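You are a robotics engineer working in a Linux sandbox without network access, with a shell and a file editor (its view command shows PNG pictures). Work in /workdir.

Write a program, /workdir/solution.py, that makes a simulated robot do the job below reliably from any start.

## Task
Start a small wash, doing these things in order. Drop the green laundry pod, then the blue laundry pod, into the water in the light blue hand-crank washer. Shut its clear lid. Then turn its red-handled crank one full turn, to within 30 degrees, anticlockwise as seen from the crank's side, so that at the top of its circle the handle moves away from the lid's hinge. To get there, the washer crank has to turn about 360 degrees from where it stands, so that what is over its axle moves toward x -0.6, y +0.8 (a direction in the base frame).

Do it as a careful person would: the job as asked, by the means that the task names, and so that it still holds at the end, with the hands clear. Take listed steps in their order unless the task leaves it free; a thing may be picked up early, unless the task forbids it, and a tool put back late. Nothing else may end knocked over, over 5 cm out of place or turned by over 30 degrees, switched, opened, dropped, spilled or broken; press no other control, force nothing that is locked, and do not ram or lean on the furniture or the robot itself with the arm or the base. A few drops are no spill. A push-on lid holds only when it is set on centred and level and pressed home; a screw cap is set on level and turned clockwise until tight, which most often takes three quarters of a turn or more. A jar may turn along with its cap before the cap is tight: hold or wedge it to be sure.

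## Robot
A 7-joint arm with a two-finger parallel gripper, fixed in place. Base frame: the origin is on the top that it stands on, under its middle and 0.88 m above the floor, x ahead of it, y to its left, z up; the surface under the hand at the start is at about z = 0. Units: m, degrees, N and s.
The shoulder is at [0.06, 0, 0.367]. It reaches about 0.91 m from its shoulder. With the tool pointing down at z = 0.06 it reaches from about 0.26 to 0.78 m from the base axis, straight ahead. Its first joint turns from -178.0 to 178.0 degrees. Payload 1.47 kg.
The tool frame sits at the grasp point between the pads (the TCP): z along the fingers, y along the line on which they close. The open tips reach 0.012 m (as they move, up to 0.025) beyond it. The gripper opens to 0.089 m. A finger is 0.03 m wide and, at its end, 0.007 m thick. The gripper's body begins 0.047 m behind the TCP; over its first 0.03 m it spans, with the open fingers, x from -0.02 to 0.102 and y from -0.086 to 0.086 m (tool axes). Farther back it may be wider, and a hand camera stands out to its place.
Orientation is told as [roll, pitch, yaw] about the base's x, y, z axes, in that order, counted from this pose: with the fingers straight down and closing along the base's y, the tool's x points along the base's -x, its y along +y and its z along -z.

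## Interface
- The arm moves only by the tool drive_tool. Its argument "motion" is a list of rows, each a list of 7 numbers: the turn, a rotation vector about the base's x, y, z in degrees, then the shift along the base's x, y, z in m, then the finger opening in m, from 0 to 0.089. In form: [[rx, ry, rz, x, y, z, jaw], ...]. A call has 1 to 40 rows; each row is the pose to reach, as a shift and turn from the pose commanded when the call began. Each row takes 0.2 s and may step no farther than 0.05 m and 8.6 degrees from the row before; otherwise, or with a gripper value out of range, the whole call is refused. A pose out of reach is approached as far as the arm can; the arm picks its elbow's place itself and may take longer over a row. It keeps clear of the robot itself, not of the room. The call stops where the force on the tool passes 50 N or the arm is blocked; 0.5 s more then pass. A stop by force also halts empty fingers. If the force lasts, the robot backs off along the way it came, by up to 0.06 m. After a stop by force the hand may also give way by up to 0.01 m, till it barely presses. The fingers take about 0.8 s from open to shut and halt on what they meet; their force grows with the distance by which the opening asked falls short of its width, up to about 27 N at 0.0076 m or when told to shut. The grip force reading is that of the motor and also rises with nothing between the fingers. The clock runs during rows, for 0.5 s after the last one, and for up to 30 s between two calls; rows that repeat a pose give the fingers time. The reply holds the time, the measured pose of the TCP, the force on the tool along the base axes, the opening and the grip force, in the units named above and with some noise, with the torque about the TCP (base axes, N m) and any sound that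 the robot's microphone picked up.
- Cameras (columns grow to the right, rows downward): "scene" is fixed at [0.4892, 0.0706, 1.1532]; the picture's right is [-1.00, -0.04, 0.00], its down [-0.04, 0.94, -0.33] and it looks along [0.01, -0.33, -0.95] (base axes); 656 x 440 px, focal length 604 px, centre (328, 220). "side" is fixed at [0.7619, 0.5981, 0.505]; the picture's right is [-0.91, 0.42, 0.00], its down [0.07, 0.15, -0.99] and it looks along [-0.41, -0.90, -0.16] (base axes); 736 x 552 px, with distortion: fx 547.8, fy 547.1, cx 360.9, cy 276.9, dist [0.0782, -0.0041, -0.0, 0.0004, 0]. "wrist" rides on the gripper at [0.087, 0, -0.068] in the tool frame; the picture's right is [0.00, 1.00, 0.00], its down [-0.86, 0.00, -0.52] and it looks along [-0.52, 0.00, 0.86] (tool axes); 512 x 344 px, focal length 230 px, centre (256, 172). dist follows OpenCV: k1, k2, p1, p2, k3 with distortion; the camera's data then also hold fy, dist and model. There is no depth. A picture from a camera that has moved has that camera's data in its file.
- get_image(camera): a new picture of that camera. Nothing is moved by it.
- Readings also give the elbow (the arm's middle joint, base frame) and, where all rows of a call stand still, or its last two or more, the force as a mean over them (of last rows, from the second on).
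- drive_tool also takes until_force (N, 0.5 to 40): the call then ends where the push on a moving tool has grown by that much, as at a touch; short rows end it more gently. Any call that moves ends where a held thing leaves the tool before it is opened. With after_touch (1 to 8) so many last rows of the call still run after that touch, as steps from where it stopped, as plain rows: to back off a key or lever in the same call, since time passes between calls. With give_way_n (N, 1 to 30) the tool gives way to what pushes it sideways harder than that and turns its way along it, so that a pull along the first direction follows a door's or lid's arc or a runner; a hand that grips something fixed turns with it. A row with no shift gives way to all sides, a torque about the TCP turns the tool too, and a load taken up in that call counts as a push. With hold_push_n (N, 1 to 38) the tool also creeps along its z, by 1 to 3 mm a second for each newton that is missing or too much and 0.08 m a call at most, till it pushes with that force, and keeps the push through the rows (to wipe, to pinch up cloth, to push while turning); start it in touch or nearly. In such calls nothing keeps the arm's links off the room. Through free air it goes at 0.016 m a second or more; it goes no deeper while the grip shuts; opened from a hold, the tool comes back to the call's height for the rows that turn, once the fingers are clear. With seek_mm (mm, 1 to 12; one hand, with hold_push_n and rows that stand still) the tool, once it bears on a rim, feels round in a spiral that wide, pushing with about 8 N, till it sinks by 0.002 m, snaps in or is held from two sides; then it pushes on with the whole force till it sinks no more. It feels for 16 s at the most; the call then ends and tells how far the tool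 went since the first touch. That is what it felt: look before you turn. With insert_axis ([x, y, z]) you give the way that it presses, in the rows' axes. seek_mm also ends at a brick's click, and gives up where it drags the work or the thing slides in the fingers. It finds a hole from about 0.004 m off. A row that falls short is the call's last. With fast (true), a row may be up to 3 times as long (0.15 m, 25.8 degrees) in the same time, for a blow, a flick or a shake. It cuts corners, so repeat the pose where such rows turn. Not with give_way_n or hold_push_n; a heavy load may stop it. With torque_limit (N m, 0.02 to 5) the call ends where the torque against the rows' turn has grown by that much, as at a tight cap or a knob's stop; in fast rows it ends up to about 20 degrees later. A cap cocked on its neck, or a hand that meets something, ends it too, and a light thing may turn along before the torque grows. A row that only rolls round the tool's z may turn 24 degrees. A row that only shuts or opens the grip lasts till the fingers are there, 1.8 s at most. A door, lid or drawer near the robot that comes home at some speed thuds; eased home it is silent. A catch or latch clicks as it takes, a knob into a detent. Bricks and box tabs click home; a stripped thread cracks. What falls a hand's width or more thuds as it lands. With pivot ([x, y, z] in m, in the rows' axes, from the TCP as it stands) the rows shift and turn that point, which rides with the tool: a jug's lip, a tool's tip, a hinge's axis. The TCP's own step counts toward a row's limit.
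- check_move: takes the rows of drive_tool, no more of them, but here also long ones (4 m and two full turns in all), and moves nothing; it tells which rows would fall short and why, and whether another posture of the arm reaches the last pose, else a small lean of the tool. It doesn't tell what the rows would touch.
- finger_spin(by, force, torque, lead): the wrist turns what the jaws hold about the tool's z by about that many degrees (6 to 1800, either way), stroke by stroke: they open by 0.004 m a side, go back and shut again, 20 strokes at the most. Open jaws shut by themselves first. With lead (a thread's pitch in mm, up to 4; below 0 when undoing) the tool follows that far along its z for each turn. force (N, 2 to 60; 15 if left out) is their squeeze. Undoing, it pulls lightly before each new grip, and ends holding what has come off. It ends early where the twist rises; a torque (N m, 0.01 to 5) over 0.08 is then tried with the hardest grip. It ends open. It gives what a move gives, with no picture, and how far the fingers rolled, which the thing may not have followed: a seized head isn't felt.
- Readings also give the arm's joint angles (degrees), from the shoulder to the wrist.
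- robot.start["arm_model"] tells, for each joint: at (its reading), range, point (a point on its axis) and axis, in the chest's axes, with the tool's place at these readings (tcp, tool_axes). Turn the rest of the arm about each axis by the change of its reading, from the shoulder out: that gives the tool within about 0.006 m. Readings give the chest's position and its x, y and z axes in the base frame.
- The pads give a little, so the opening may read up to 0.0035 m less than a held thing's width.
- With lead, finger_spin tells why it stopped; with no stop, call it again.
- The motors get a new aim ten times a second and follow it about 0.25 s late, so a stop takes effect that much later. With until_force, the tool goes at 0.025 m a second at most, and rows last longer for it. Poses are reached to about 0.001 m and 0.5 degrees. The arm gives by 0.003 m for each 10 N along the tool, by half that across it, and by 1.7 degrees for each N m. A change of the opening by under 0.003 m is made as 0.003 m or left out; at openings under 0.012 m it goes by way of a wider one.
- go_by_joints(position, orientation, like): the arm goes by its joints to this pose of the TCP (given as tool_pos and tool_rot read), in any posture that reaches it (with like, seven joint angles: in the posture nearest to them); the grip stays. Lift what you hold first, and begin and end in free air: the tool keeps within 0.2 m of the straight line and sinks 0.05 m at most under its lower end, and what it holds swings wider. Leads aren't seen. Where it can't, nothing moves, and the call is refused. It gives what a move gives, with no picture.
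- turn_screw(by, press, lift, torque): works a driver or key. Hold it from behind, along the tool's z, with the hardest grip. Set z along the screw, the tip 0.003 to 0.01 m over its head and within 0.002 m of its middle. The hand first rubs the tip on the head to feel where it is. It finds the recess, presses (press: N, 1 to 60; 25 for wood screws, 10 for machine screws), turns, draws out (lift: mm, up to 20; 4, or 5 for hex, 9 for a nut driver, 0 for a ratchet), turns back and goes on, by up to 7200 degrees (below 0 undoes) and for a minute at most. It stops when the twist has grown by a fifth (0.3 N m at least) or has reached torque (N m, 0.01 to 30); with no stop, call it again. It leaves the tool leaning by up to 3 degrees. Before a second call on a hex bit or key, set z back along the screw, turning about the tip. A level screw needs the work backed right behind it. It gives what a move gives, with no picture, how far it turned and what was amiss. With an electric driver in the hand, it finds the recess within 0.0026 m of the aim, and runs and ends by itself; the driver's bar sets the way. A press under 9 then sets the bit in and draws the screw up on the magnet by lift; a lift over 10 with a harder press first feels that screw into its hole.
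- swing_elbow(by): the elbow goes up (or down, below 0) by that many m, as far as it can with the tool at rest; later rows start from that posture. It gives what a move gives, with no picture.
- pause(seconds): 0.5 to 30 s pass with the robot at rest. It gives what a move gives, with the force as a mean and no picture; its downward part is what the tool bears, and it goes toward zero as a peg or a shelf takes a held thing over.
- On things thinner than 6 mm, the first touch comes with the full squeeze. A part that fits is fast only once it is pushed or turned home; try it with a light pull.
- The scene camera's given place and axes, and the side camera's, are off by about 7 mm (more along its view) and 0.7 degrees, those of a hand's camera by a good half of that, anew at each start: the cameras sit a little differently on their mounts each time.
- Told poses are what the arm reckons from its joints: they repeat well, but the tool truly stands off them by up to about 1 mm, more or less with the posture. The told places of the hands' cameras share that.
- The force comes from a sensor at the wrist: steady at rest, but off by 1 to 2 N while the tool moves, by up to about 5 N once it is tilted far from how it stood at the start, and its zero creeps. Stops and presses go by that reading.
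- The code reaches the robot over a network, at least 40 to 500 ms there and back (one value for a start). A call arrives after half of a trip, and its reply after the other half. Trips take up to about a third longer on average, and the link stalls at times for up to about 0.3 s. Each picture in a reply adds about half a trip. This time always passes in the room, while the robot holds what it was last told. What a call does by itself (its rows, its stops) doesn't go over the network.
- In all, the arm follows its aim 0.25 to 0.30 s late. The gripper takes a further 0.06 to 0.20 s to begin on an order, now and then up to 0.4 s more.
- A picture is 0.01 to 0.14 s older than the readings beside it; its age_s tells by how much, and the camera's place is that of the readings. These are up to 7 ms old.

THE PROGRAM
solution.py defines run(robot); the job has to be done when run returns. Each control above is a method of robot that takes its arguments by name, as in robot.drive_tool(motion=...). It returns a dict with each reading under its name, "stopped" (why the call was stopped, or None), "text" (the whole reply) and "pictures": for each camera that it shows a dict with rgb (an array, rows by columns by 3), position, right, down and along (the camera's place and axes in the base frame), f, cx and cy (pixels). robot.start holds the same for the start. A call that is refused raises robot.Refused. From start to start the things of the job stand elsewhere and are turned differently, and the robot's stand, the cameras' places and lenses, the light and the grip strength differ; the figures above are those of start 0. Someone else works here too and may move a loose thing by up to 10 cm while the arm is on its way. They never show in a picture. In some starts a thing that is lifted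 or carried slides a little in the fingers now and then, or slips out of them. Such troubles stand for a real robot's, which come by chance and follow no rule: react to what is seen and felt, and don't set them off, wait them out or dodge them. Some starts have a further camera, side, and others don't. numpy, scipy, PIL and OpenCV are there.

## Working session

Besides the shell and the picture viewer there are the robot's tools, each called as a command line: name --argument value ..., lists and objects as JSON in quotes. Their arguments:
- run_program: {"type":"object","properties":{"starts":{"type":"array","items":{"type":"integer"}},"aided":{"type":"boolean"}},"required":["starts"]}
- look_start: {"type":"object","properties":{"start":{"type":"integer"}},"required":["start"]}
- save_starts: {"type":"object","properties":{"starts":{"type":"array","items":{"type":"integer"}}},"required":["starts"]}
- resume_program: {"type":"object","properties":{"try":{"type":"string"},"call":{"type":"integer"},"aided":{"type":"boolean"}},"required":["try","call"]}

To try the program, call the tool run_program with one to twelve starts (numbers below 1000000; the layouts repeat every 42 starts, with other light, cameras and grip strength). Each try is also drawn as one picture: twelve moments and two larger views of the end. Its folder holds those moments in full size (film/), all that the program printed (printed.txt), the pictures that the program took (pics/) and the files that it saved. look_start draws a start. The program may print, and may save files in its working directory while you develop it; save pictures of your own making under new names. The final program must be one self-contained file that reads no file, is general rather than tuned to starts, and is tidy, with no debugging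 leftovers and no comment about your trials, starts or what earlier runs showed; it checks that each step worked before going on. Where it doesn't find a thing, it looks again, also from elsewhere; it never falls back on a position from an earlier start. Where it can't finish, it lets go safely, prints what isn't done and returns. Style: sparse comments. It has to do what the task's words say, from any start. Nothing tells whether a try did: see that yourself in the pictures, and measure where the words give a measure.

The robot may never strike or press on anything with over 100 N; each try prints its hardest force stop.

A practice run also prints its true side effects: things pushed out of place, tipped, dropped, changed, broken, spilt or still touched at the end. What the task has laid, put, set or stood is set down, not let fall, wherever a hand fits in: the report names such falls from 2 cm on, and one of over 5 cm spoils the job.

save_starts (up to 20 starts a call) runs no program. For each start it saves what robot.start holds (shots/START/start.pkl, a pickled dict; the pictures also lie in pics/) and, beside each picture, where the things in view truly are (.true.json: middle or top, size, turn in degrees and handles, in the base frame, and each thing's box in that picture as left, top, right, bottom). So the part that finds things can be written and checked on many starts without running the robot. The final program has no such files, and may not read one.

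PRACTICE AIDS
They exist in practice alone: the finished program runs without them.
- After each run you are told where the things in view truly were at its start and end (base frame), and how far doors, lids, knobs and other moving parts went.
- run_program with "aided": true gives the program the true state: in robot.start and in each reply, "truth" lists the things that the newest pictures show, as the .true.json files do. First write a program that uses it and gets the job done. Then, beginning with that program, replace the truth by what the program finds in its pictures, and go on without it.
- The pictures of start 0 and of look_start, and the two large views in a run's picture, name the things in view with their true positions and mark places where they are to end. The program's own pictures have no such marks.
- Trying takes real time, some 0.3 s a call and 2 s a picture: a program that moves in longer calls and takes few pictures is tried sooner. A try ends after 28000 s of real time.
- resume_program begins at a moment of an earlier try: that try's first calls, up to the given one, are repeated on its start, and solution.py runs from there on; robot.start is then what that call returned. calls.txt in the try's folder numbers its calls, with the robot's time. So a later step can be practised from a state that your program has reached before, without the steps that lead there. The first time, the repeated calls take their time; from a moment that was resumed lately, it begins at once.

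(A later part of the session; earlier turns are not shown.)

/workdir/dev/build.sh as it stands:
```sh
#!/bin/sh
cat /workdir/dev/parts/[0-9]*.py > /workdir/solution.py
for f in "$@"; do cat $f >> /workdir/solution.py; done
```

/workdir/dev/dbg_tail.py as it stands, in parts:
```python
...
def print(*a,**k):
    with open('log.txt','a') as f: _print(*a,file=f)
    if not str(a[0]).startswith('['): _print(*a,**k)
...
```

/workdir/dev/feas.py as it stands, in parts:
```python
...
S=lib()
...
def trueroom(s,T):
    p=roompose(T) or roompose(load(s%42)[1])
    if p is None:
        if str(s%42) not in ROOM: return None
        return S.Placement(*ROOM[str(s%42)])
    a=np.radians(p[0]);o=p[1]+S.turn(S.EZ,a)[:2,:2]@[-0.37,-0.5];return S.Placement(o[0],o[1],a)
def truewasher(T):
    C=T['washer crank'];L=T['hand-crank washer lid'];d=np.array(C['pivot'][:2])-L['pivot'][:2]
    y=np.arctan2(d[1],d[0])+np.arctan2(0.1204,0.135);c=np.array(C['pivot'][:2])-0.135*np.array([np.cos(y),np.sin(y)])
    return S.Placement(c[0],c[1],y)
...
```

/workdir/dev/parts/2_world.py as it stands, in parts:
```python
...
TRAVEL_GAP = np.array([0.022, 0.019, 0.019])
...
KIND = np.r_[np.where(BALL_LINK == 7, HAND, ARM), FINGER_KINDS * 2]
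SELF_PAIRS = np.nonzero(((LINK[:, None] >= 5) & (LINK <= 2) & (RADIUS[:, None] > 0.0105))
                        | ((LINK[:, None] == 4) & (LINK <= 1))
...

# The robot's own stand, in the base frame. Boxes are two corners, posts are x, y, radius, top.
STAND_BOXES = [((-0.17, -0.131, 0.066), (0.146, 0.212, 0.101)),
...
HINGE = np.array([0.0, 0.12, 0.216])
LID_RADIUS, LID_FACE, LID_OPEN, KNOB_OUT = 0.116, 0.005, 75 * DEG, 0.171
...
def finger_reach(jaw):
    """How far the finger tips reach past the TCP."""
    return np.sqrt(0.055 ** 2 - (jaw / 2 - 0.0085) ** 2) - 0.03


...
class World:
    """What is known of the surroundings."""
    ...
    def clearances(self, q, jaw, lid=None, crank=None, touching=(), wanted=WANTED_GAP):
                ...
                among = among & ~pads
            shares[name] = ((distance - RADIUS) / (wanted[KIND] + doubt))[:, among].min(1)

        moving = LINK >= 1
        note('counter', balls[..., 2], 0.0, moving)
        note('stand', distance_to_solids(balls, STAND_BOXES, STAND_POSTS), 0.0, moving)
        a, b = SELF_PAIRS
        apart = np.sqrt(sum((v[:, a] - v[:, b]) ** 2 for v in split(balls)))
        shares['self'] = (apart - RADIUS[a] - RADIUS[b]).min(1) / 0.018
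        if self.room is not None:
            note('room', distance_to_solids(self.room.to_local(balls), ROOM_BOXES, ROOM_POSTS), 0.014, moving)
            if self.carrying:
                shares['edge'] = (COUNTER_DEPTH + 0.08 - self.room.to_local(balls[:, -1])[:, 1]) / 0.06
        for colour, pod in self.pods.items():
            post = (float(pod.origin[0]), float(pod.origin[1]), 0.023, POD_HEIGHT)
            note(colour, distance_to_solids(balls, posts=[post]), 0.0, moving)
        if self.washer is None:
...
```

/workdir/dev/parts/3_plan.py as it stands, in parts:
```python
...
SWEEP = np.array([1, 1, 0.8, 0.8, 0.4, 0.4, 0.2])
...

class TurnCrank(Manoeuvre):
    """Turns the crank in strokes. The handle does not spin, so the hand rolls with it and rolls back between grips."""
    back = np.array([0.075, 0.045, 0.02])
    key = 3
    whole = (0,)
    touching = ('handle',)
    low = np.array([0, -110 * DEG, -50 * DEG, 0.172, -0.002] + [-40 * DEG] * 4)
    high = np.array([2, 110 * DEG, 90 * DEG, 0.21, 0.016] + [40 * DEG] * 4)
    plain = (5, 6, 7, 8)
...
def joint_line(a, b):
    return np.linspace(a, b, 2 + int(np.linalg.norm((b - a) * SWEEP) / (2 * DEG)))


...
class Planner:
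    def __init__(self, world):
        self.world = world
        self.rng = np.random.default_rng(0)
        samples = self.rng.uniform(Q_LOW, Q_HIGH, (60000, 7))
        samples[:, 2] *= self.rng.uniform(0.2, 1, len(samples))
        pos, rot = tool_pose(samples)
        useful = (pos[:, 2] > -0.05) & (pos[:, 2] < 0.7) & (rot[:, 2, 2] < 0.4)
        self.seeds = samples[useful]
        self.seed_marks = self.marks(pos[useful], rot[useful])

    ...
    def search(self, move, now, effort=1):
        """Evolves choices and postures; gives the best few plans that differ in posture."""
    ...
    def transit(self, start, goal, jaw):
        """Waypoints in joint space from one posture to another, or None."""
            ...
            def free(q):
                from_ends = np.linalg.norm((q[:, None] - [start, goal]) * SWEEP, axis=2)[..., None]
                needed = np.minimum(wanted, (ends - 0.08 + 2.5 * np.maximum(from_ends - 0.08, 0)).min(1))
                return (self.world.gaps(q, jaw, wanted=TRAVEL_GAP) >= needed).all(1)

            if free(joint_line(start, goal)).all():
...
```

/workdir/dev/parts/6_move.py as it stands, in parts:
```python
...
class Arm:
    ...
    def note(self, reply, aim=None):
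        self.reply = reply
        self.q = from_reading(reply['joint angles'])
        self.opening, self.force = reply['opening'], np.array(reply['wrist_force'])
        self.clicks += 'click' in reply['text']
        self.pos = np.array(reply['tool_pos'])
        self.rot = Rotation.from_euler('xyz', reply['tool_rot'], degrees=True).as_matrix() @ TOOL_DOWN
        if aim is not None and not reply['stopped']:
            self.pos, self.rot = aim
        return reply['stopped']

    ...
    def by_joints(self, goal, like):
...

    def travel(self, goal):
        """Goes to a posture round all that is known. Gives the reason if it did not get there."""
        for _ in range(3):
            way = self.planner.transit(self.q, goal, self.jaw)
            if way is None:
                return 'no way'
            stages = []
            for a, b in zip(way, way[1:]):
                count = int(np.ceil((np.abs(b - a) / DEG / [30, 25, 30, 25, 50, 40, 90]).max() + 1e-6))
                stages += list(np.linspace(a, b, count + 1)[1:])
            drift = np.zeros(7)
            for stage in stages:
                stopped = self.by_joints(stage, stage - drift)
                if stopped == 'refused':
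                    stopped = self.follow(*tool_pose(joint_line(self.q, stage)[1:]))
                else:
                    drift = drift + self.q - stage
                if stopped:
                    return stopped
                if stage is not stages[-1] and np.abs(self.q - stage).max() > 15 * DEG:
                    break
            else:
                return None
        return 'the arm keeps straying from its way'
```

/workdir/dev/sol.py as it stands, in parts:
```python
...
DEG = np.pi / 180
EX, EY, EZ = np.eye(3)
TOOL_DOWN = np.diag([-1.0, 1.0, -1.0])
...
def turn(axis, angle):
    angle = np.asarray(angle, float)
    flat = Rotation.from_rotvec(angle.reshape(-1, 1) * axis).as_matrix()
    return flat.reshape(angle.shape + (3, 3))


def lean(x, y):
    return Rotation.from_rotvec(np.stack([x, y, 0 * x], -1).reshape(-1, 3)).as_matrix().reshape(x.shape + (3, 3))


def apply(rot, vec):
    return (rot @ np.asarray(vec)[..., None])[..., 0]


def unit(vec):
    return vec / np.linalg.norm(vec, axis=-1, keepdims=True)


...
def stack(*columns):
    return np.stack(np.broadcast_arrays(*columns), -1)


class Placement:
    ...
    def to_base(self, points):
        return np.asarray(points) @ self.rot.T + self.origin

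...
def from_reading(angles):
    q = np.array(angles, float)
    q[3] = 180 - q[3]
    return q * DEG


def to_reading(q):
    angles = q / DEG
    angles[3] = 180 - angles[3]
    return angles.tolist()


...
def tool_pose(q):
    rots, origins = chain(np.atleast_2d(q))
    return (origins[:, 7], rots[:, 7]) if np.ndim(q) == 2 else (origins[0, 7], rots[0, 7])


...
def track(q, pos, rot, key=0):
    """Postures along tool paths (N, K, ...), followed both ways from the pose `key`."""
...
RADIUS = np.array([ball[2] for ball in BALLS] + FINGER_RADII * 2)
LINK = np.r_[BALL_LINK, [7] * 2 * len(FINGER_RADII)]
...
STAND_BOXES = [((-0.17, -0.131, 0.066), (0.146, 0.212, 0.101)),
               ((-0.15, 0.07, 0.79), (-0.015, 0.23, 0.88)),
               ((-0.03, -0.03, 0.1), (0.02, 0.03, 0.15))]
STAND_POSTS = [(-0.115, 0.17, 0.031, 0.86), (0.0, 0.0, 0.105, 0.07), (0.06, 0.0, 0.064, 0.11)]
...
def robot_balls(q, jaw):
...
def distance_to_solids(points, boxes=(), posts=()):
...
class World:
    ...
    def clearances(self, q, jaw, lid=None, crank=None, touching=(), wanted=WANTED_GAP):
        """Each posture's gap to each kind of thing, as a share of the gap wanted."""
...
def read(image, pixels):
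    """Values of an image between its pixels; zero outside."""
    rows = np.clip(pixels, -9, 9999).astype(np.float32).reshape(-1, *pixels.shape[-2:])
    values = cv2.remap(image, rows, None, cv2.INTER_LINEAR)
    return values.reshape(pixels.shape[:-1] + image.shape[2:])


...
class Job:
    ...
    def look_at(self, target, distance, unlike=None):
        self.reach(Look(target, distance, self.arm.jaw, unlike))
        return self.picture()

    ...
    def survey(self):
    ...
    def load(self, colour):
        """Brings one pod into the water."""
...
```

resume_program --try "014_start147" --call 49 --aided true

```text
start 147: the program ran to its end; ended at 190 s after 64 calls; force stops 0; side effects: none; picture: runs/017_start147/film.png
truly, at the start (base frame, m): laundry pod middle [-0.023, -0.164, 0.009], turned 41.0 degrees; hand-crank washer middle [0.202, 0.408, 0.109], turned -55.0 degrees; laundry pod middle [0.195, 0.066, 0.009], turned 139.0 degrees; hand-crank washer lid middle [0.267, 0.456, 0.333], turned to 74.7 degrees (shut 0.0, open 100.0); washer crank middle [0.286, 0.271, 0.201], turned to -0.0 degrees (shut 0.0, open 360.0); dryer sheet box middle [0.305, 0.523, 0.635], turned -89.0 degrees; colour sheet box middle [0.37, 0.522, 0.635], turned -88.0 degrees; colour sheet box middle [0.436, 0.522, 0.635], turned -92.0 degrees; floor cleaner bottle middle [0.309, -0.11, 0.709], turned -98.0 degrees; floor cleaner bottle middle [0.382, -0.108, 0.709], turned -95.0 degrees; detergent dispenser pump middle [0.342, 0.01, 0.22], slid to -0.0 (shut 0.0, open 0.014); salt block middle [0.313, 0.664, 0.62], turned -87.0 degrees
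truly, at the end (base frame, m): laundry pod middle [0.157, 0.337, 0.102], turned -18.0 degrees; hand-crank washer middle [0.202, 0.408, 0.109], turned -55.0 degrees; laundry pod middle [0.195, 0.066, 0.009], turned 139.0 degrees; hand-crank washer lid middle [0.266, 0.456, 0.333], turned to 74.7 degrees (shut 0.0, open 100.0); washer crank middle [0.286, 0.271, 0.201], turned to 0.0 degrees (shut 0.0, open 360.0); detergent dispenser pump middle [0.342, 0.01, 0.22], slid to -0.0 (shut 0.0, open 0.014); detergent dispenser middle [0.359, 0.01, 0.097], turned -90.0 degrees; top centre laundry drawer middle [0.106, 0.322, -0.15], slid to 0.0 (shut 0.0, open 0.42); laundry jug middle [0.299, -0.21, 0.073], turned 110.0 degrees
truly, parts that move: hand-crank washer lid turns from 0 (shut) to 100 (open) degrees: 74.7 at the start, 74.7 to 74.7 on the way, 74.7 at the end; washer crank turns from 0 (shut) to 360 (open) degrees: -0 at the start, -0 to -0 on the way, 0 at the end; detergent dispenser pump slides from 0 (shut) to 14 (open) mm: -0 at the start, -0 to -0 on the way, -0 at the end; top centre laundry drawer slides from 0 (shut) to 420 (open) mm: 0 at the start, 0 to 0 on the way, 0 at the end; right laundry drawer slides from 0 (shut) to 420 (open) mm: 0 at the start, 0 to 0 on the way, 0 at the end
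tand': 2.9, 'self': 2.2, 'room': 0.6} 
  ok [-22,-27,-4,158,40,51,-30] [-1  0  1  0  0  0  0] {'stand': 3.3, 'self': 2.2, 'room': 0.5} 
  ok [-47,-22,6,154,43,60,-15] [0 0 0 0 0 0 0] {'stand': 3.9, 'self': 2.2, 'room': 0.6} 
  ok [-71,-16,17,150,46,68,-1] [ 3  0 -3  0 -1 -1  1] {'stand': 4.2, 'self': 2.2, 'room': 0.8} 
  ok [-96,-10,28,146,48,77,14] [ 4  0 -4  0 -1 -1  0] {'stand': 4.7, 'self': 2.2, 'room': 1.5} 
  ok [-120,-4,38,141,51,85,29] [ 1  0 -1  0  0  0  0] {'stand': 5.3, 'self': 2.2, 'room': 2.7} 
  REF [-106,14,48,155,5,79,-18] {'stand': 3.4, 'self': 1.6, 'room': 1.9} [ 0.15 -0.04  0.17] it found no way there; nothing moved
      would fall short: row 1 (row 1: the arm would meet the robot's body; short by 0.022 m and 7.0 degrees; no clear posture reaches the last pose from here; it does with the tool turned by [-18.0, 4.0, 23
plan 0.66 [-128,56,70,161,-37,62,-147] 6
  ok [48,-24,-6,164,12,73,-138] [0 0 0 0 0 0 0] {'stand': 3.6, 'self': 2.2, 'room': 0.9} 
  ok [44,-27,-30,164,33,83,-120] [-1  0  1  0  0  0  0] {'stand': 3.6, 'self': 2.2, 'room': 0.7} 
  ok [39,-29,-55,165,53,93,-103] [-1  1  1  0  0  0  0] {'stand': 3.6, 'self': 2.2, 'room': 1.3} 
  ok [35,-31,-80,165,73,103,-86] [-1  0  1  0  0  0  0] {'stand': 3.6, 'self': 1.9, 'room': 2.4} 
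  ok [8,-28,-58,162,64,101,-87] [-1  0  1  0  0  0  0] {'stand': 3.1, 'self': 2.2, 'room': 2.5} 
  ok [-20,-25,-36,158,54,99,-88] [0 0 0 0 0 0 0] {'stand': 3.9, 'self': 2.2, 'room': 1.6} 
  ok [-48,-22,-14,154,44,97,-89] [0 0 0 0 0 0 0] {'stand': 3.9, 'self': 2.2, 'room': 1.2} 
  ok [-75,-19,8,150,34,95,-91] [ 1  0 -1  0  0  0  0] {'stand': 3.8, 'self': 2.2, 'room': 1.2} 
  ok [-103,-16,30,147,25,93,-92] [-4 -1  4  0  1  0 -1] {'stand': 3.9, 'self': 2.2, 'room': 1.5} 
  ok [-131,-13,52,143,15,91,-93] [ 6  2 -6  0 -1  0  2] {'stand': 4.6, 'self': 2.2, 'room': 2.0} 
  ok [-158,-9,74,139,5,89,-94] [ 6  3 -6  0 -2  0  2] {'stand': 5.3, 'self': 2.2, 'room': 2.2} 
  ok [-153,11,77,144,-9,88,-112] [ 3 -2 -3  0  1  0 -2] {'stand': 6.9, 'self': 2.2, 'room': 3.5} 
  ok [-147,32,80,149,-22,87,-129] [0 0 0 0 0 0 0] {'stand': 5.1, 'self': 1.8, 'room': 3.0} 
  ok [-141,52,84,154,-36,85,-146] [0 1 0 0 0 0 0] {'stand': 3.2, 'self': 1.5, 'room': 2.1} 
  ok [-136,73,87,160,-49,84,-164] [0 0 0 0 0 0 0] {'stand': 5.2, 'self': 1.8, 'room': 1.2} 
  ok [-130,58,70,162,-39,61,-147] [0 0 0 0 0 0 0] {'stand': 2.1, 'self': 1.8, 'room': 0.7} 
  ok [-128,56,70,161,-37,62,-147] [0 0 0 0 0 0 0] {'stand': 2.1, 'self': 1.9, 'room': 0.7}
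```

```bash
cd /workdir; grep -A1 -E "plan|REF" runs/017_start147/printed.txt | grep -v "  ok" | cut -c1-330
```

```text
plan 1.01 [124,35,-81,157,37,60,-35] 4
--
plan 0.55 [-88,16,49,162,17,52,-11] 8
--
  REF [-106,14,48,155,5,79,-18] {'stand': 3.4, 'self': 1.6, 'room': 1.9} [ 0.15 -0.04  0.17] it found no way there; nothing moved
      would fall short: row 1 (row 1: the arm would meet the robot's body; short by 0.022 m and 7.0 degrees; no clear posture reaches the last pose from here; it does with the tool turned by [-18.0, 4.0, 23
plan 0.66 [-128,56,70,161,-37,62,-147] 6
```

```bash
cd /workdir/dev; cat > f6.py <<'E'
from feas import *
import re
D=S.DEG
def gaps(q):
    b=S.robot_balls(q[None],.062)[0];t=S.LINK==7;o=[]
    for L in(-1,0,1):
        m=S.LINK==L;o.append((np.linalg.norm(b[t][:,None]-b[m],axis=2)-S.RADIUS[t][:,None]-S.RADIUS[m]).min())
    o.append((S.distance_to_solids(b[t],S.STAND_BOXES[:1])-S.RADIUS[t]).min());o.append((S.distance_to_solids(b[t],posts=S.STAND_POSTS[2:])-S.RADIUS[t]).min())
    m=S.LINK>=1;o.append((S.distance_to_solids(b[m],S.STAND_BOXES[1:2],S.STAND_POSTS[:1])-S.RADIUS[m]).min())
    return (np.array(o)*1e3).round()
print('base L0 L1 plate foot mast')
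for g in([-106,14,48,155,5,79,-18],[116,14,-52,150,6,100,-45],[124,13,-58,150,-10,79,-87],[121,8,-41,156,15,85,-31],[125,34,-81,156,26,68,-36],[123,36,-80,156,37,60,-42],[124,38,-82,156,38,63,127],[0,-75,-20,88,27,75,-124]): print('REF',gaps(S.from_reading(g)),S.tool_pose(S.from_reading(g))[0].round(2))
ok=[json.loads(m) for m in re.findall(r'  ok (\[.*?\])',open('/workdir/runs/017_start147/printed.txt').read())]
G=np.array([gaps(S.from_reading(g)) for g in ok]);
for k in range(6): print('ok',G[G[:,k].argmin()])
E
python f6.py
```

```text
base L0 L1 plate foot mast
REF [ 16.  85.  80.  30.  26. 187.] [ 0.15 -0.04  0.17]
REF [-1. 10. 98. 52. 86. 70.] [0.09 0.06 0.23]
REF [ 64.  91. 186.  50.  95.  66.] [0.18 0.09 0.18]
REF [ -1.  71. 139.  17.  37.  65.] [0.03 0.08 0.18]
REF [ 67. 122. 221.  19.  57.  23.] [0.2  0.07 0.13]
REF [110. 150. 250.  39.  97.  26.] [0.23 0.09 0.11]
REF [ 85. 101. 199.  35.  88.  21.] [0.22 0.09 0.11]
REF [570. 442. 400. 744. 739.  32.] [ 0.01 -0.09  0.94]
ok [ 38.  61.  83.  28.  50. 216.]
ok [ 52.  52.  29.  22.  52. 189.]
ok [ 52.  52.  29.  22.  52. 189.]
ok [ 52.  52.  29.  22.  52. 189.]
ok [ 39.  61.  80.  23.  45. 218.]
ok [109. 144. 245.  34.  95.  24.]
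```

```bash
cd /workdir/dev; cat > e4.py <<'E'

def run(robot):
    job=Job(robot);job.survey();a=job.arm;w=job.world;rng=np.random.default_rng(1);rec=[]
    job.look_at(np.array([.3,0,0]),.33)
    for it in range(4000):
        az=rng.uniform(-70,70)*DEG;z=rng.choice([.03,.05,.08,.12,.16,.22]);u=np.array([np.cos(az),np.sin(az),0])
        rot=turn(EZ,az)@turn(EY,rng.uniform(5,65)*DEG)@turn(EX,rng.uniform(-20,20)*DEG)@turn(EZ,-az)@turn(EZ,rng.uniform(-100,100)*DEG)@turn(EZ,np.arctan2(-a.rot[0,1],a.rot[1,1]))@TOOL_DOWN
        A=.06*EX+u*.27+z*EZ;B=.06*EX+u*.07+z*EZ
        spin=Rotation.from_matrix(rot@a.rot.T).as_rotvec();sh=np.linspace(0,1,12)[:,None]
        pos=np.r_[a.pos+(A-a.pos)*sh,np.linspace(A,B,41)];rots=np.r_[Rotation.from_rotvec(spin*sh).as_matrix()@a.rot,np.tile(rot,(41,1,1))]
        Q,_=track(a.q[None],pos[None],rots[None]);Q=Q[0];err=np.linalg.norm(tool_pose(Q)[0]-pos,axis=1)
        c=w.clearances(Q,a.jaw);c=np.minimum(c['self'],c['stand'])
        if c.min()>0 or c[:14].min()<2 or err[:np.argmax(c<0)].max()>.002: continue
        rows=[[*np.degrees(spin),*(p-a.pos),a.jaw] for p in np.linspace(A,B,41)[:40]]
        r=robot.check_move(motion=np.array(rows).tolist())
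        rec.append(dict(Q=Q[12:].tolist(),txt=r['text'][:400],jaw=a.jaw));_json.dump(rec,open('rec.json','w'))
        if len(rec)>=50: break
E
./build.sh dbg_tail.py e4.py
```

```text
(no output)
```

run_program --starts '[29]' --aided true

```text
start 29: the program ran to its end; ended at 49 s after 62 calls; force stops 0; side effects: none; picture: runs/018_start29/film.png
truly, at the start (base frame, m): laundry pod middle [0.277, 0.078, 0.009], turned -139.0 degrees; hand-crank washer middle [0.694, -0.032, 0.109], turned -167.0 degrees; laundry pod middle [0.5, 0.091, 0.009], turned 120.0 degrees; hand-crank washer lid middle [0.713, -0.11, 0.333], turned to 74.7 degrees (shut 0.0, open 100.0); washer crank middle [0.535, -0.057, 0.201], turned to -0.0 degrees (shut 0.0, open 360.0)
truly, at the end (base frame, m): laundry pod middle [0.277, 0.078, 0.009], turned -139.0 degrees; hand-crank washer middle [0.694, -0.032, 0.109], turned -167.0 degrees; laundry pod middle [0.5, 0.091, 0.009], turned 120.0 degrees; hand-crank washer lid middle [0.713, -0.11, 0.333], turned to 74.7 degrees (shut 0.0, open 100.0); washer crank middle [0.535, -0.057, 0.201], turned to -0.0 degrees (shut 0.0, open 360.0); detergent dispenser pump middle [0.21, -0.342, 0.22], slid to -0.0 (shut 0.0, open 0.014)
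truly, parts that move: hand-crank washer lid turns from 0 (shut) to 100 (open) degrees: 74.7 at the start, 74.7 to 74.7 on the way, 74.7 at the end; washer crank turns from 0 (shut) to 360 (open) degrees: -0 at the start, -0 to -0 on the way, -0 at the end; detergent dispenser pump slides from 0 (shut) to 14 (open) mm: -0 at the start, -0 to -0 on the way, -0 at the end
```

```bash
cd /workdir/dev; cat > f7.py <<'E'
from feas import *
import re
R=json.load(open('/workdir/runs/018_start29/rec.json'));print(len(R));print(R[0]['txt'])
out=[]
for r in R:
    m=re.search(r'\(row (\d+): (.*?); short by ([\d.]+) m',r['txt'])
    if not m: print(r['txt'][:100]);continue
    k=int(m.group(1))-1;back=float(m.group(3))/.005;Q=np.array(r['Q']);x=max(k-back,0);i=int(x);q=Q[i]+(Q[i+1]-Q[i])*(x-i)
    b=S.robot_balls(q[None],r['jaw'])[0];t=np.nonzero(S.LINK>=4)[0];o={}
    for L in(-1,0,1,2):
        mm=S.LINK==L;d=(np.linalg.norm(b[t][:,None]-b[mm],axis=2)-S.RADIUS[t][:,None]-S.RADIUS[mm]).min(1)
        if L==2: d[S.LINK[t]==4]=9
        o[f'L{L}']=(d.min(),t[d.argmin()])
    for n,kw in(('plate',dict(boxes=S.STAND_BOXES[:1])),('foot',dict(posts=S.STAND_POSTS[2:])),('ped',dict(posts=S.STAND_POSTS[1:2]))):
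        d=S.distance_to_solids(b[t],**kw)-S.RADIUS[t];o[n]=(d.min(),t[d.argmin()])
    n=sorted(o,key=lambda n:o[n][0])[:2];out.append(f'{n[0]} {o[n[0]][0]*1e3:.0f} (L{S.LINK[o[n[0]][1]]} r{S.RADIUS[o[n[0]][1]]}) {n[1]} {o[n[1]][0]*1e3:.0f} z{S.tool_pose(q)[0][2]:.2f} {"" if "body" in m.group(2) else m.group(2)[:30]}')
print(' | '.join(sorted(out)))
E
python f7.py
```

```text
50
would fall short: row 34, 35, 36, 37, 38, 39, 40 (row 34: the arm would meet the robot's body; short by 0.005 m and 0.0 degrees; no clear posture reaches the last pose from here)
every row is in reach
L-1 10 (L7 r0.006) plate 16 z0.16  | L-1 11 (L7 r0.006) L1 28 z0.22  | L-1 13 (L7 r0.006) L1 49 z0.16  | L-1 15 (L7 r0.006) L0 30 z0.22  | L-1 15 (L7 r0.006) L0 38 z0.16  | L-1 16 (L7 r0.006) L0 36 z0.22  | L-1 18 (L7 r0.006) L0 38 z0.22  | L-1 20 (L7 r0.006) L0 32 z0.22  | L-1 8 (L7 r0.006) L0 21 z0.22  | L0 13 (L7 r0.022) L-1 17 z0.16  | L0 13 (L7 r0.022) L-1 18 z0.16  | plate -0 (L7 r0.011) ped 60 z0.03  | plate -1 (L7 r0.023) foot 13 z0.08  | plate -11 (L7 r0.014) foot 36 z0.03  | plate -2 (L7 r0.01) L1 16 z0.08  | plate -2 (L7 r0.011) foot 43 z0.08  | plate -2 (L7 r0.023) foot 14 z0.08  | plate -3 (L7 r0.01) foot 21 z0.03  | plate -4 (L7 r0.006) L-1 38 z0.12  | plate -4 (L7 r0.006) foot 18 z0.05  | plate -4 (L7 r0.006) foot 20 z0.05  | plate -4 (L7 r0.006) foot 21 z0.05  | plate -4 (L7 r0.006) foot 36 z0.08  | plate -4 (L7 r0.006) foot 65 z0.12  | plate -4 (L7 r0.011) ped 76 z0.03  | plate -5 (L7 r0.006) foot 17 z0.08  | plate -5 (L7 r0.006) foot 19 z0.05  | plate -5 (L7 r0.006) foot 32 z0.08  | plate -5 (L7 r0.006) foot 33 z0.05  | plate -5 (L7 r0.006) foot 33 z0.08  | plate -5 (L7 r0.006) foot 39 z0.08  | plate -5 (L7 r0.006) foot 62 z0.05  | plate -5 (L7 r0.006) ped 89 z0.05  | plate -6 (L7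 r0.006) L1 24 z0.08  | plate -6 (L7 r0.006) foot 18 z0.08  | plate -6 (L7 r0.006) foot 23 z0.03  | plate -6 (L7 r0.006) foot 55 z0.12  | plate -6 (L7 r0.01) foot 16 z0.05  | plate -6 (L7 r0.015) foot 13 z0.05  | plate -7 (L7 r0.01) foot 10 z0.03  | plate -7 (L7 r0.014) foot 63 z0.05  | plate -8 (L7 r0.01) L1 19 z0.08  | plate -9 (L7 r0.011) foot 15 z0.03  | plate 0 (L7 r0.006) L-1 28 z0.12  | plate 14 (L7 r0.006) L-1 27 z0.12  | plate 14 (L7 r0.022) foot 19 z0.03  | plate 2 (L7 r0.006) ped 79 z0.05  | plate 28 (L7 r0.006) foot 30 z0.12  | plate 6 (L7 r0.006) foot 33 z0.12 
```

```bash
cd /workdir/dev; python - <<'E'
def sub(f,a,b):
    s=open(f).read(); assert a in s,(f,a); open(f,'w').write(s.replace(a,b,1))
W='parts/2_world.py';P='parts/3_plan.py';M='parts/6_move.py'
s=open(W).read();a=s.index("SELF_PAIRS =");b=s.index("# The robot's own stand")
s=s[:a]+'''BULKY = (RADIUS > 0.0105)[:, None]
SELF_PAIRS = np.nonzero(((LINK[:, None] >= 5) & (LINK <= 2) & (BULKY | (LINK <= 0)))
                        | ((LINK[:, None] == 4) & (LINK <= 1))
                        | ((LINK[:, None] == 7) & (LINK >= 3) & (LINK <= 4) & BULKY))
SELF_GAP = RADIUS[SELF_PAIRS[0]] + RADIUS[SELF_PAIRS[1]] + 0.012 * (LINK[SELF_PAIRS[1]] <= 0)

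'''+s[b:]
s=s.replace("(apart - RADIUS[a] - RADIUS[b]).min(1) / 0.018","(apart - SELF_GAP).min(1) / 0.018")
open(W,'w').write(s)
sub(P,"class TurnCrank(Manoeuvre):",'''class TipLid(Manoeuvre):
    """Draws the open lid forward with the side of the shut fingers laid over its edge."""
    jaw = 0.0
    key = 2
    touching = ('lid',)
    low = np.array([-np.pi, -100 * DEG, -100 * DEG, -95 * DEG, 0.0])
    high = np.array([np.pi, 100 * DEG, 100 * DEG, 95 * DEG, 1.0])

    def __init__(self, washer, start, end):
        self.washer = washer
        self.angles = np.r_[start, start, np.linspace(start, end, 3)]

    def state(self):
        return {'lid': (0.0, self.angles)}

    def paths(self, x):
        yaw, lean_x, lean_y, bearing, follow = x.T[..., None]
        face = turn(EX, -self.angles)
        rot = turn(EX, follow * (self.angles[0] - self.angles)) @ lean(lean_x, lean_y) @ turn(EZ, yaw) @ TOOL_DOWN
        outward = apply(face, stack(np.sin(bearing), -np.cos(bearing), 0))
        push = unit(np.cross(rot[..., 2], np.cross(face[..., 2], outward)))
        shutting = -(push * face[..., 2]).sum(2)
        push, shutting = push * np.sign(shutting)[..., None], np.abs(shutting)
        facing = np.abs(np.einsum('nki,nkij->nkj', push, rot))
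        aside = 0.015 * facing[..., 0] + 0.008 * facing[..., 1] + [0.03, 0.014, 0, 0, 0]
        back = finger_reach(0.0) - 0.015 + np.array([0.045, 0, 0, 0, 0])
        edge = HINGE + apply(face, [0, -0.12, LID_FACE]) + LID_RADIUS * outward
        pos = edge - aside[..., None] * push - back[:, None] * rot[..., 2]
        cost = 0.1 * bearing[:, 0] ** 2 + 0.05 * follow[:, 0] + 8 * np.maximum(0.75 - shutting, 0).max(1)
        cost += 8 * np.maximum((push * outward).sum(2), 0).max(1)
        return self.washer.to_base(pos), self.washer.rot @ rot, cost


class TurnCrank(Manoeuvre):''')
sub(P,'''                return (self.world.gaps(q, jaw, wanted=TRAVEL_GAP) >= needed).all(1)
''','''                allowed = (self.world.gaps(q, jaw, wanted=TRAVEL_GAP) >= needed).all(1)
                for posture in self.barred:
                    allowed &= np.linalg.norm((q - posture) * SWEEP, axis=1) > np.minimum(0.15, from_ends.min(1)[:, 0] - 0.05)
                return allowed
''')
sub(P,"        self.rng = np.random.default_rng(0)\n","        self.rng = np.random.default_rng(0)\n        self.barred = []\n")
s=open(M).read()
s=s[:s.index("    def travel(self, goal):")]+'''    def by_tool(self, goal):
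        """Leads the tool where the joints would, if the arm then stays clear."""
        pos, rot = tool_pose(joint_line(self.q, goal))
        postures, miss = track(self.q[None], pos[None], rot[None])
        clearance = self.world.clearance(postures[0], self.jaw)
        if miss[0] > 0.002 or clearance.min() < min(0.5, clearance[0] - 0.1):
            return 'refused'
        return self.follow(pos[1:], rot[1:])

    def travel(self, goal):
        """Goes to a posture round all that is known. Gives the reason if it did not get there."""
        for _ in range(4):
            way = self.planner.transit(self.q, goal, self.jaw)
            if way is None:
                return 'no way'
            stages = []
            for a, b in zip(way, way[1:]):
                count = int(np.ceil((np.abs(b - a) / DEG / [30, 25, 30, 25, 50, 40, 90]).max() + 1e-6))
                stages += list(np.linspace(a, b, count + 1)[1:])
            for stage in stages:
                stopped = self.by_joints(stage, stage)
                if stopped == 'refused':
                    stopped = self.by_tool(stage)
                if stopped == 'refused':
                    self.planner.barred.append(stage)
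                    break
                if stopped:
                    return stopped
                off = np.linalg.norm(np.diff(robot_balls(np.array([self.q, stage]), self.jaw), axis=0), axis=2).max()
                if stage is stages[-1]:
                    if off > 0.006:
                        stopped = self.by_joints(goal, 2 * goal - self.q)
                    return None if stopped == 'refused' else stopped
                if off > 0.03:
                    break
        return 'no way'
'''
open(M,'w').write(s)
E
cat > f8.py <<'E'
from feas import *
D=S.DEG
for s in map(int,sys.argv[1:]):
    d,T=load(s);w=S.World();w.room=trueroom(s,T);w.washer=truewasher(T);w.washer_doubt=0.002;P=S.Planner(w);q=S.from_reading(d['joint angles']);out=f'{s}'
    for M in(S.PushLid,S.TipLid):
        m=M(w.washer,S.LID_OPEN,55*D);p=P.search(m,q)[0];out+=f' | {p.clearance:.1f} c{m.paths(p.choice[None])[2][0]:.2f} '+str(np.round(S.to_reading(p.postures[2])).astype(int)[1:6].tolist()).replace(' ','')
    print(out,'b%.0f'%(p.choice[3]/D),flush=True)
E
export OMP_NUM_THREADS=1; (python f8.py 0 1 2 3 4 5 7 9 10 11 12 13 14 15 16 17 18 19 20 > /tmp/a.txt & sleep 2; python f8.py 21 22 23 24 25 26 27 29 30 31 32 33 34 35 36 37 38 39 40 > /tmp/b.txt; wait); paste /tmp/a.txt /tmp/b.txt
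```

```text
0 | 0.7 c0.23 [33,-40,64,-4,85] | 1.4 c0.01 [6,-44,103,-38,54] b-14	21 | 0.8 c0.16 [32,-15,64,-27,105] | 1.3 c0.02 [5,-5,101,-48,85] b-18
1 | 1.8 c0.07 [-15,0,129,26,35] | 1.3 c0.04 [5,13,98,-37,71] b10	22 | 1.6 c0.03 [-23,-33,151,-1,-6] | 1.3 c0.06 [19,-8,90,-55,99] b25
2 | 1.4 c0.03 [-7,26,116,30,52] | 1.3 c0.07 [12,19,100,-61,89] b28	23 | 2.2 c0.02 [-4,-25,122,-50,30] | 1.1 c0.26 [8,1,129,-91,67] b-92
3 | 1.2 c0.19 [-13,-3,154,107,59] | 1.4 c0.03 [-9,-35,121,-70,72] b24	24 | 1.8 c0.05 [-8,17,121,40,44] | 1.3 c0.09 [34,2,80,-65,112] b49
4 | 1.4 c0.08 [-5,40,113,10,55] | 1.3 c0.06 [14,1,93,-53,88] b28	25 | 1.3 c0.17 [39,8,74,-66,96] | 1.4 c0.04 [4,-7,103,-3,42] b-11
5 | 0.7 c0.29 [30,-37,71,-3,66] | 1.4 c0.03 [13,-14,93,-3,42] b-3	26 | 0.9 c0.18 [66,49,122,-76,-65] | 1.3 c0.05 [26,-44,87,-44,71] b14
7 | 1.7 c0.03 [-12,17,123,3,42] | 1.2 c0.28 [45,-43,131,89,-60] b-87	27 | 1.7 c0.03 [12,-13,85,-7,110] | 1.4 c0.05 [-9,13,112,40,100] b12
9 | 0.5 c0.50 [66,71,119,72,44] | 1.3 c0.02 [8,12,101,-56,49] b-4	29 | 1.0 c0.09 [29,-25,66,18,83] | 1.3 c0.02 [12,-32,95,-15,45] b4
10 | 0.7 c0.20 [32,-38,68,52,83] | 1.3 c0.01 [12,-35,96,15,42] b1	30 | 1.0 c0.25 [66,42,104,-76,-61] | 1.3 c0.05 [10,-6,103,-74,46] b17
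11 | 1.3 c0.08 [-16,-17,159,87,90] | 1.3 c0.00 [8,-25,96,-41,105] b0	31 | 1.1 c0.15 [-7,-27,148,98,84] | 1.3 c0.02 [1,3,100,-35,84] b13
12 | 1.5 c0.04 [15,10,105,-68,95] | 1.2 c0.14 [-21,24,153,103,75] b-65	32 | 1.4 c0.05 [-6,7,109,9,66] | 1.3 c0.11 [31,43,84,-61,121] b55
13 | 0.2 c1.28 [30,-2,72,-13,43] | 1.4 c0.00 [24,0,84,12,28] b9	33 | 1.3 c0.09 [-33,26,151,11,16] | 1.3 c0.04 [3,-15,106,-54,80] b12
14 | 1.5 c0.10 [39,-42,76,-27,82] | 1.4 c0.06 [-8,-35,121,-51,35] b-32	34 | 0.7 c0.22 [29,-1,69,-32,73] | 1.3 c0.03 [12,9,93,11,42] b1
15 | 0.4 c0.82 [59,41,123,-74,-65] | 1.3 c0.13 [-6,21,150,31,-32] b62	35 | 1.6 c0.01 [12,-5,96,-46,82] | 1.4 c0.03 [-19,27,131,70,40] b-28
16 | 1.7 c0.02 [17,16,91,-48,69] | 1.4 c0.15 [-17,-9,151,99,66] b-63	36 | 1.1 c0.11 [20,-7,73,12,87] | 1.4 c0.01 [-8,13,116,6,37] b6
17 | 1.6 c0.07 [-6,-22,132,88,31] | 1.4 c0.11 [44,32,76,-85,127] b56	37 | 1.2 c0.08 [27,-36,72,26,86] | 1.3 c0.01 [13,-39,97,-39,52] b0
18 | 1.4 c0.02 [7,31,100,-45,68] | 1.1 c0.26 [23,4,134,-6,-53] b89	38 | 0.9 c0.22 [16,-58,136,119,82] | 1.4 c0.04 [-2,24,113,-30,38] b19
19 | 1.4 c0.05 [19,-42,91,-29,98] | 1.0 c0.06 [12,-27,83,3,115] b-30	39 | 1.6 c0.02 [-11,-29,133,-31,12] | 1.3 c0.12 [52,-41,74,-49,102] b60
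20 | 1.3 c0.16 [-18,-4,159,91,69] | 1.4 c0.00 [14,22,84,-40,103] b7	40 | 1.6 c0.10 [-28,7,141,-9,31] | 1.4 c0.04 [10,34,91,-42,99] b10
```

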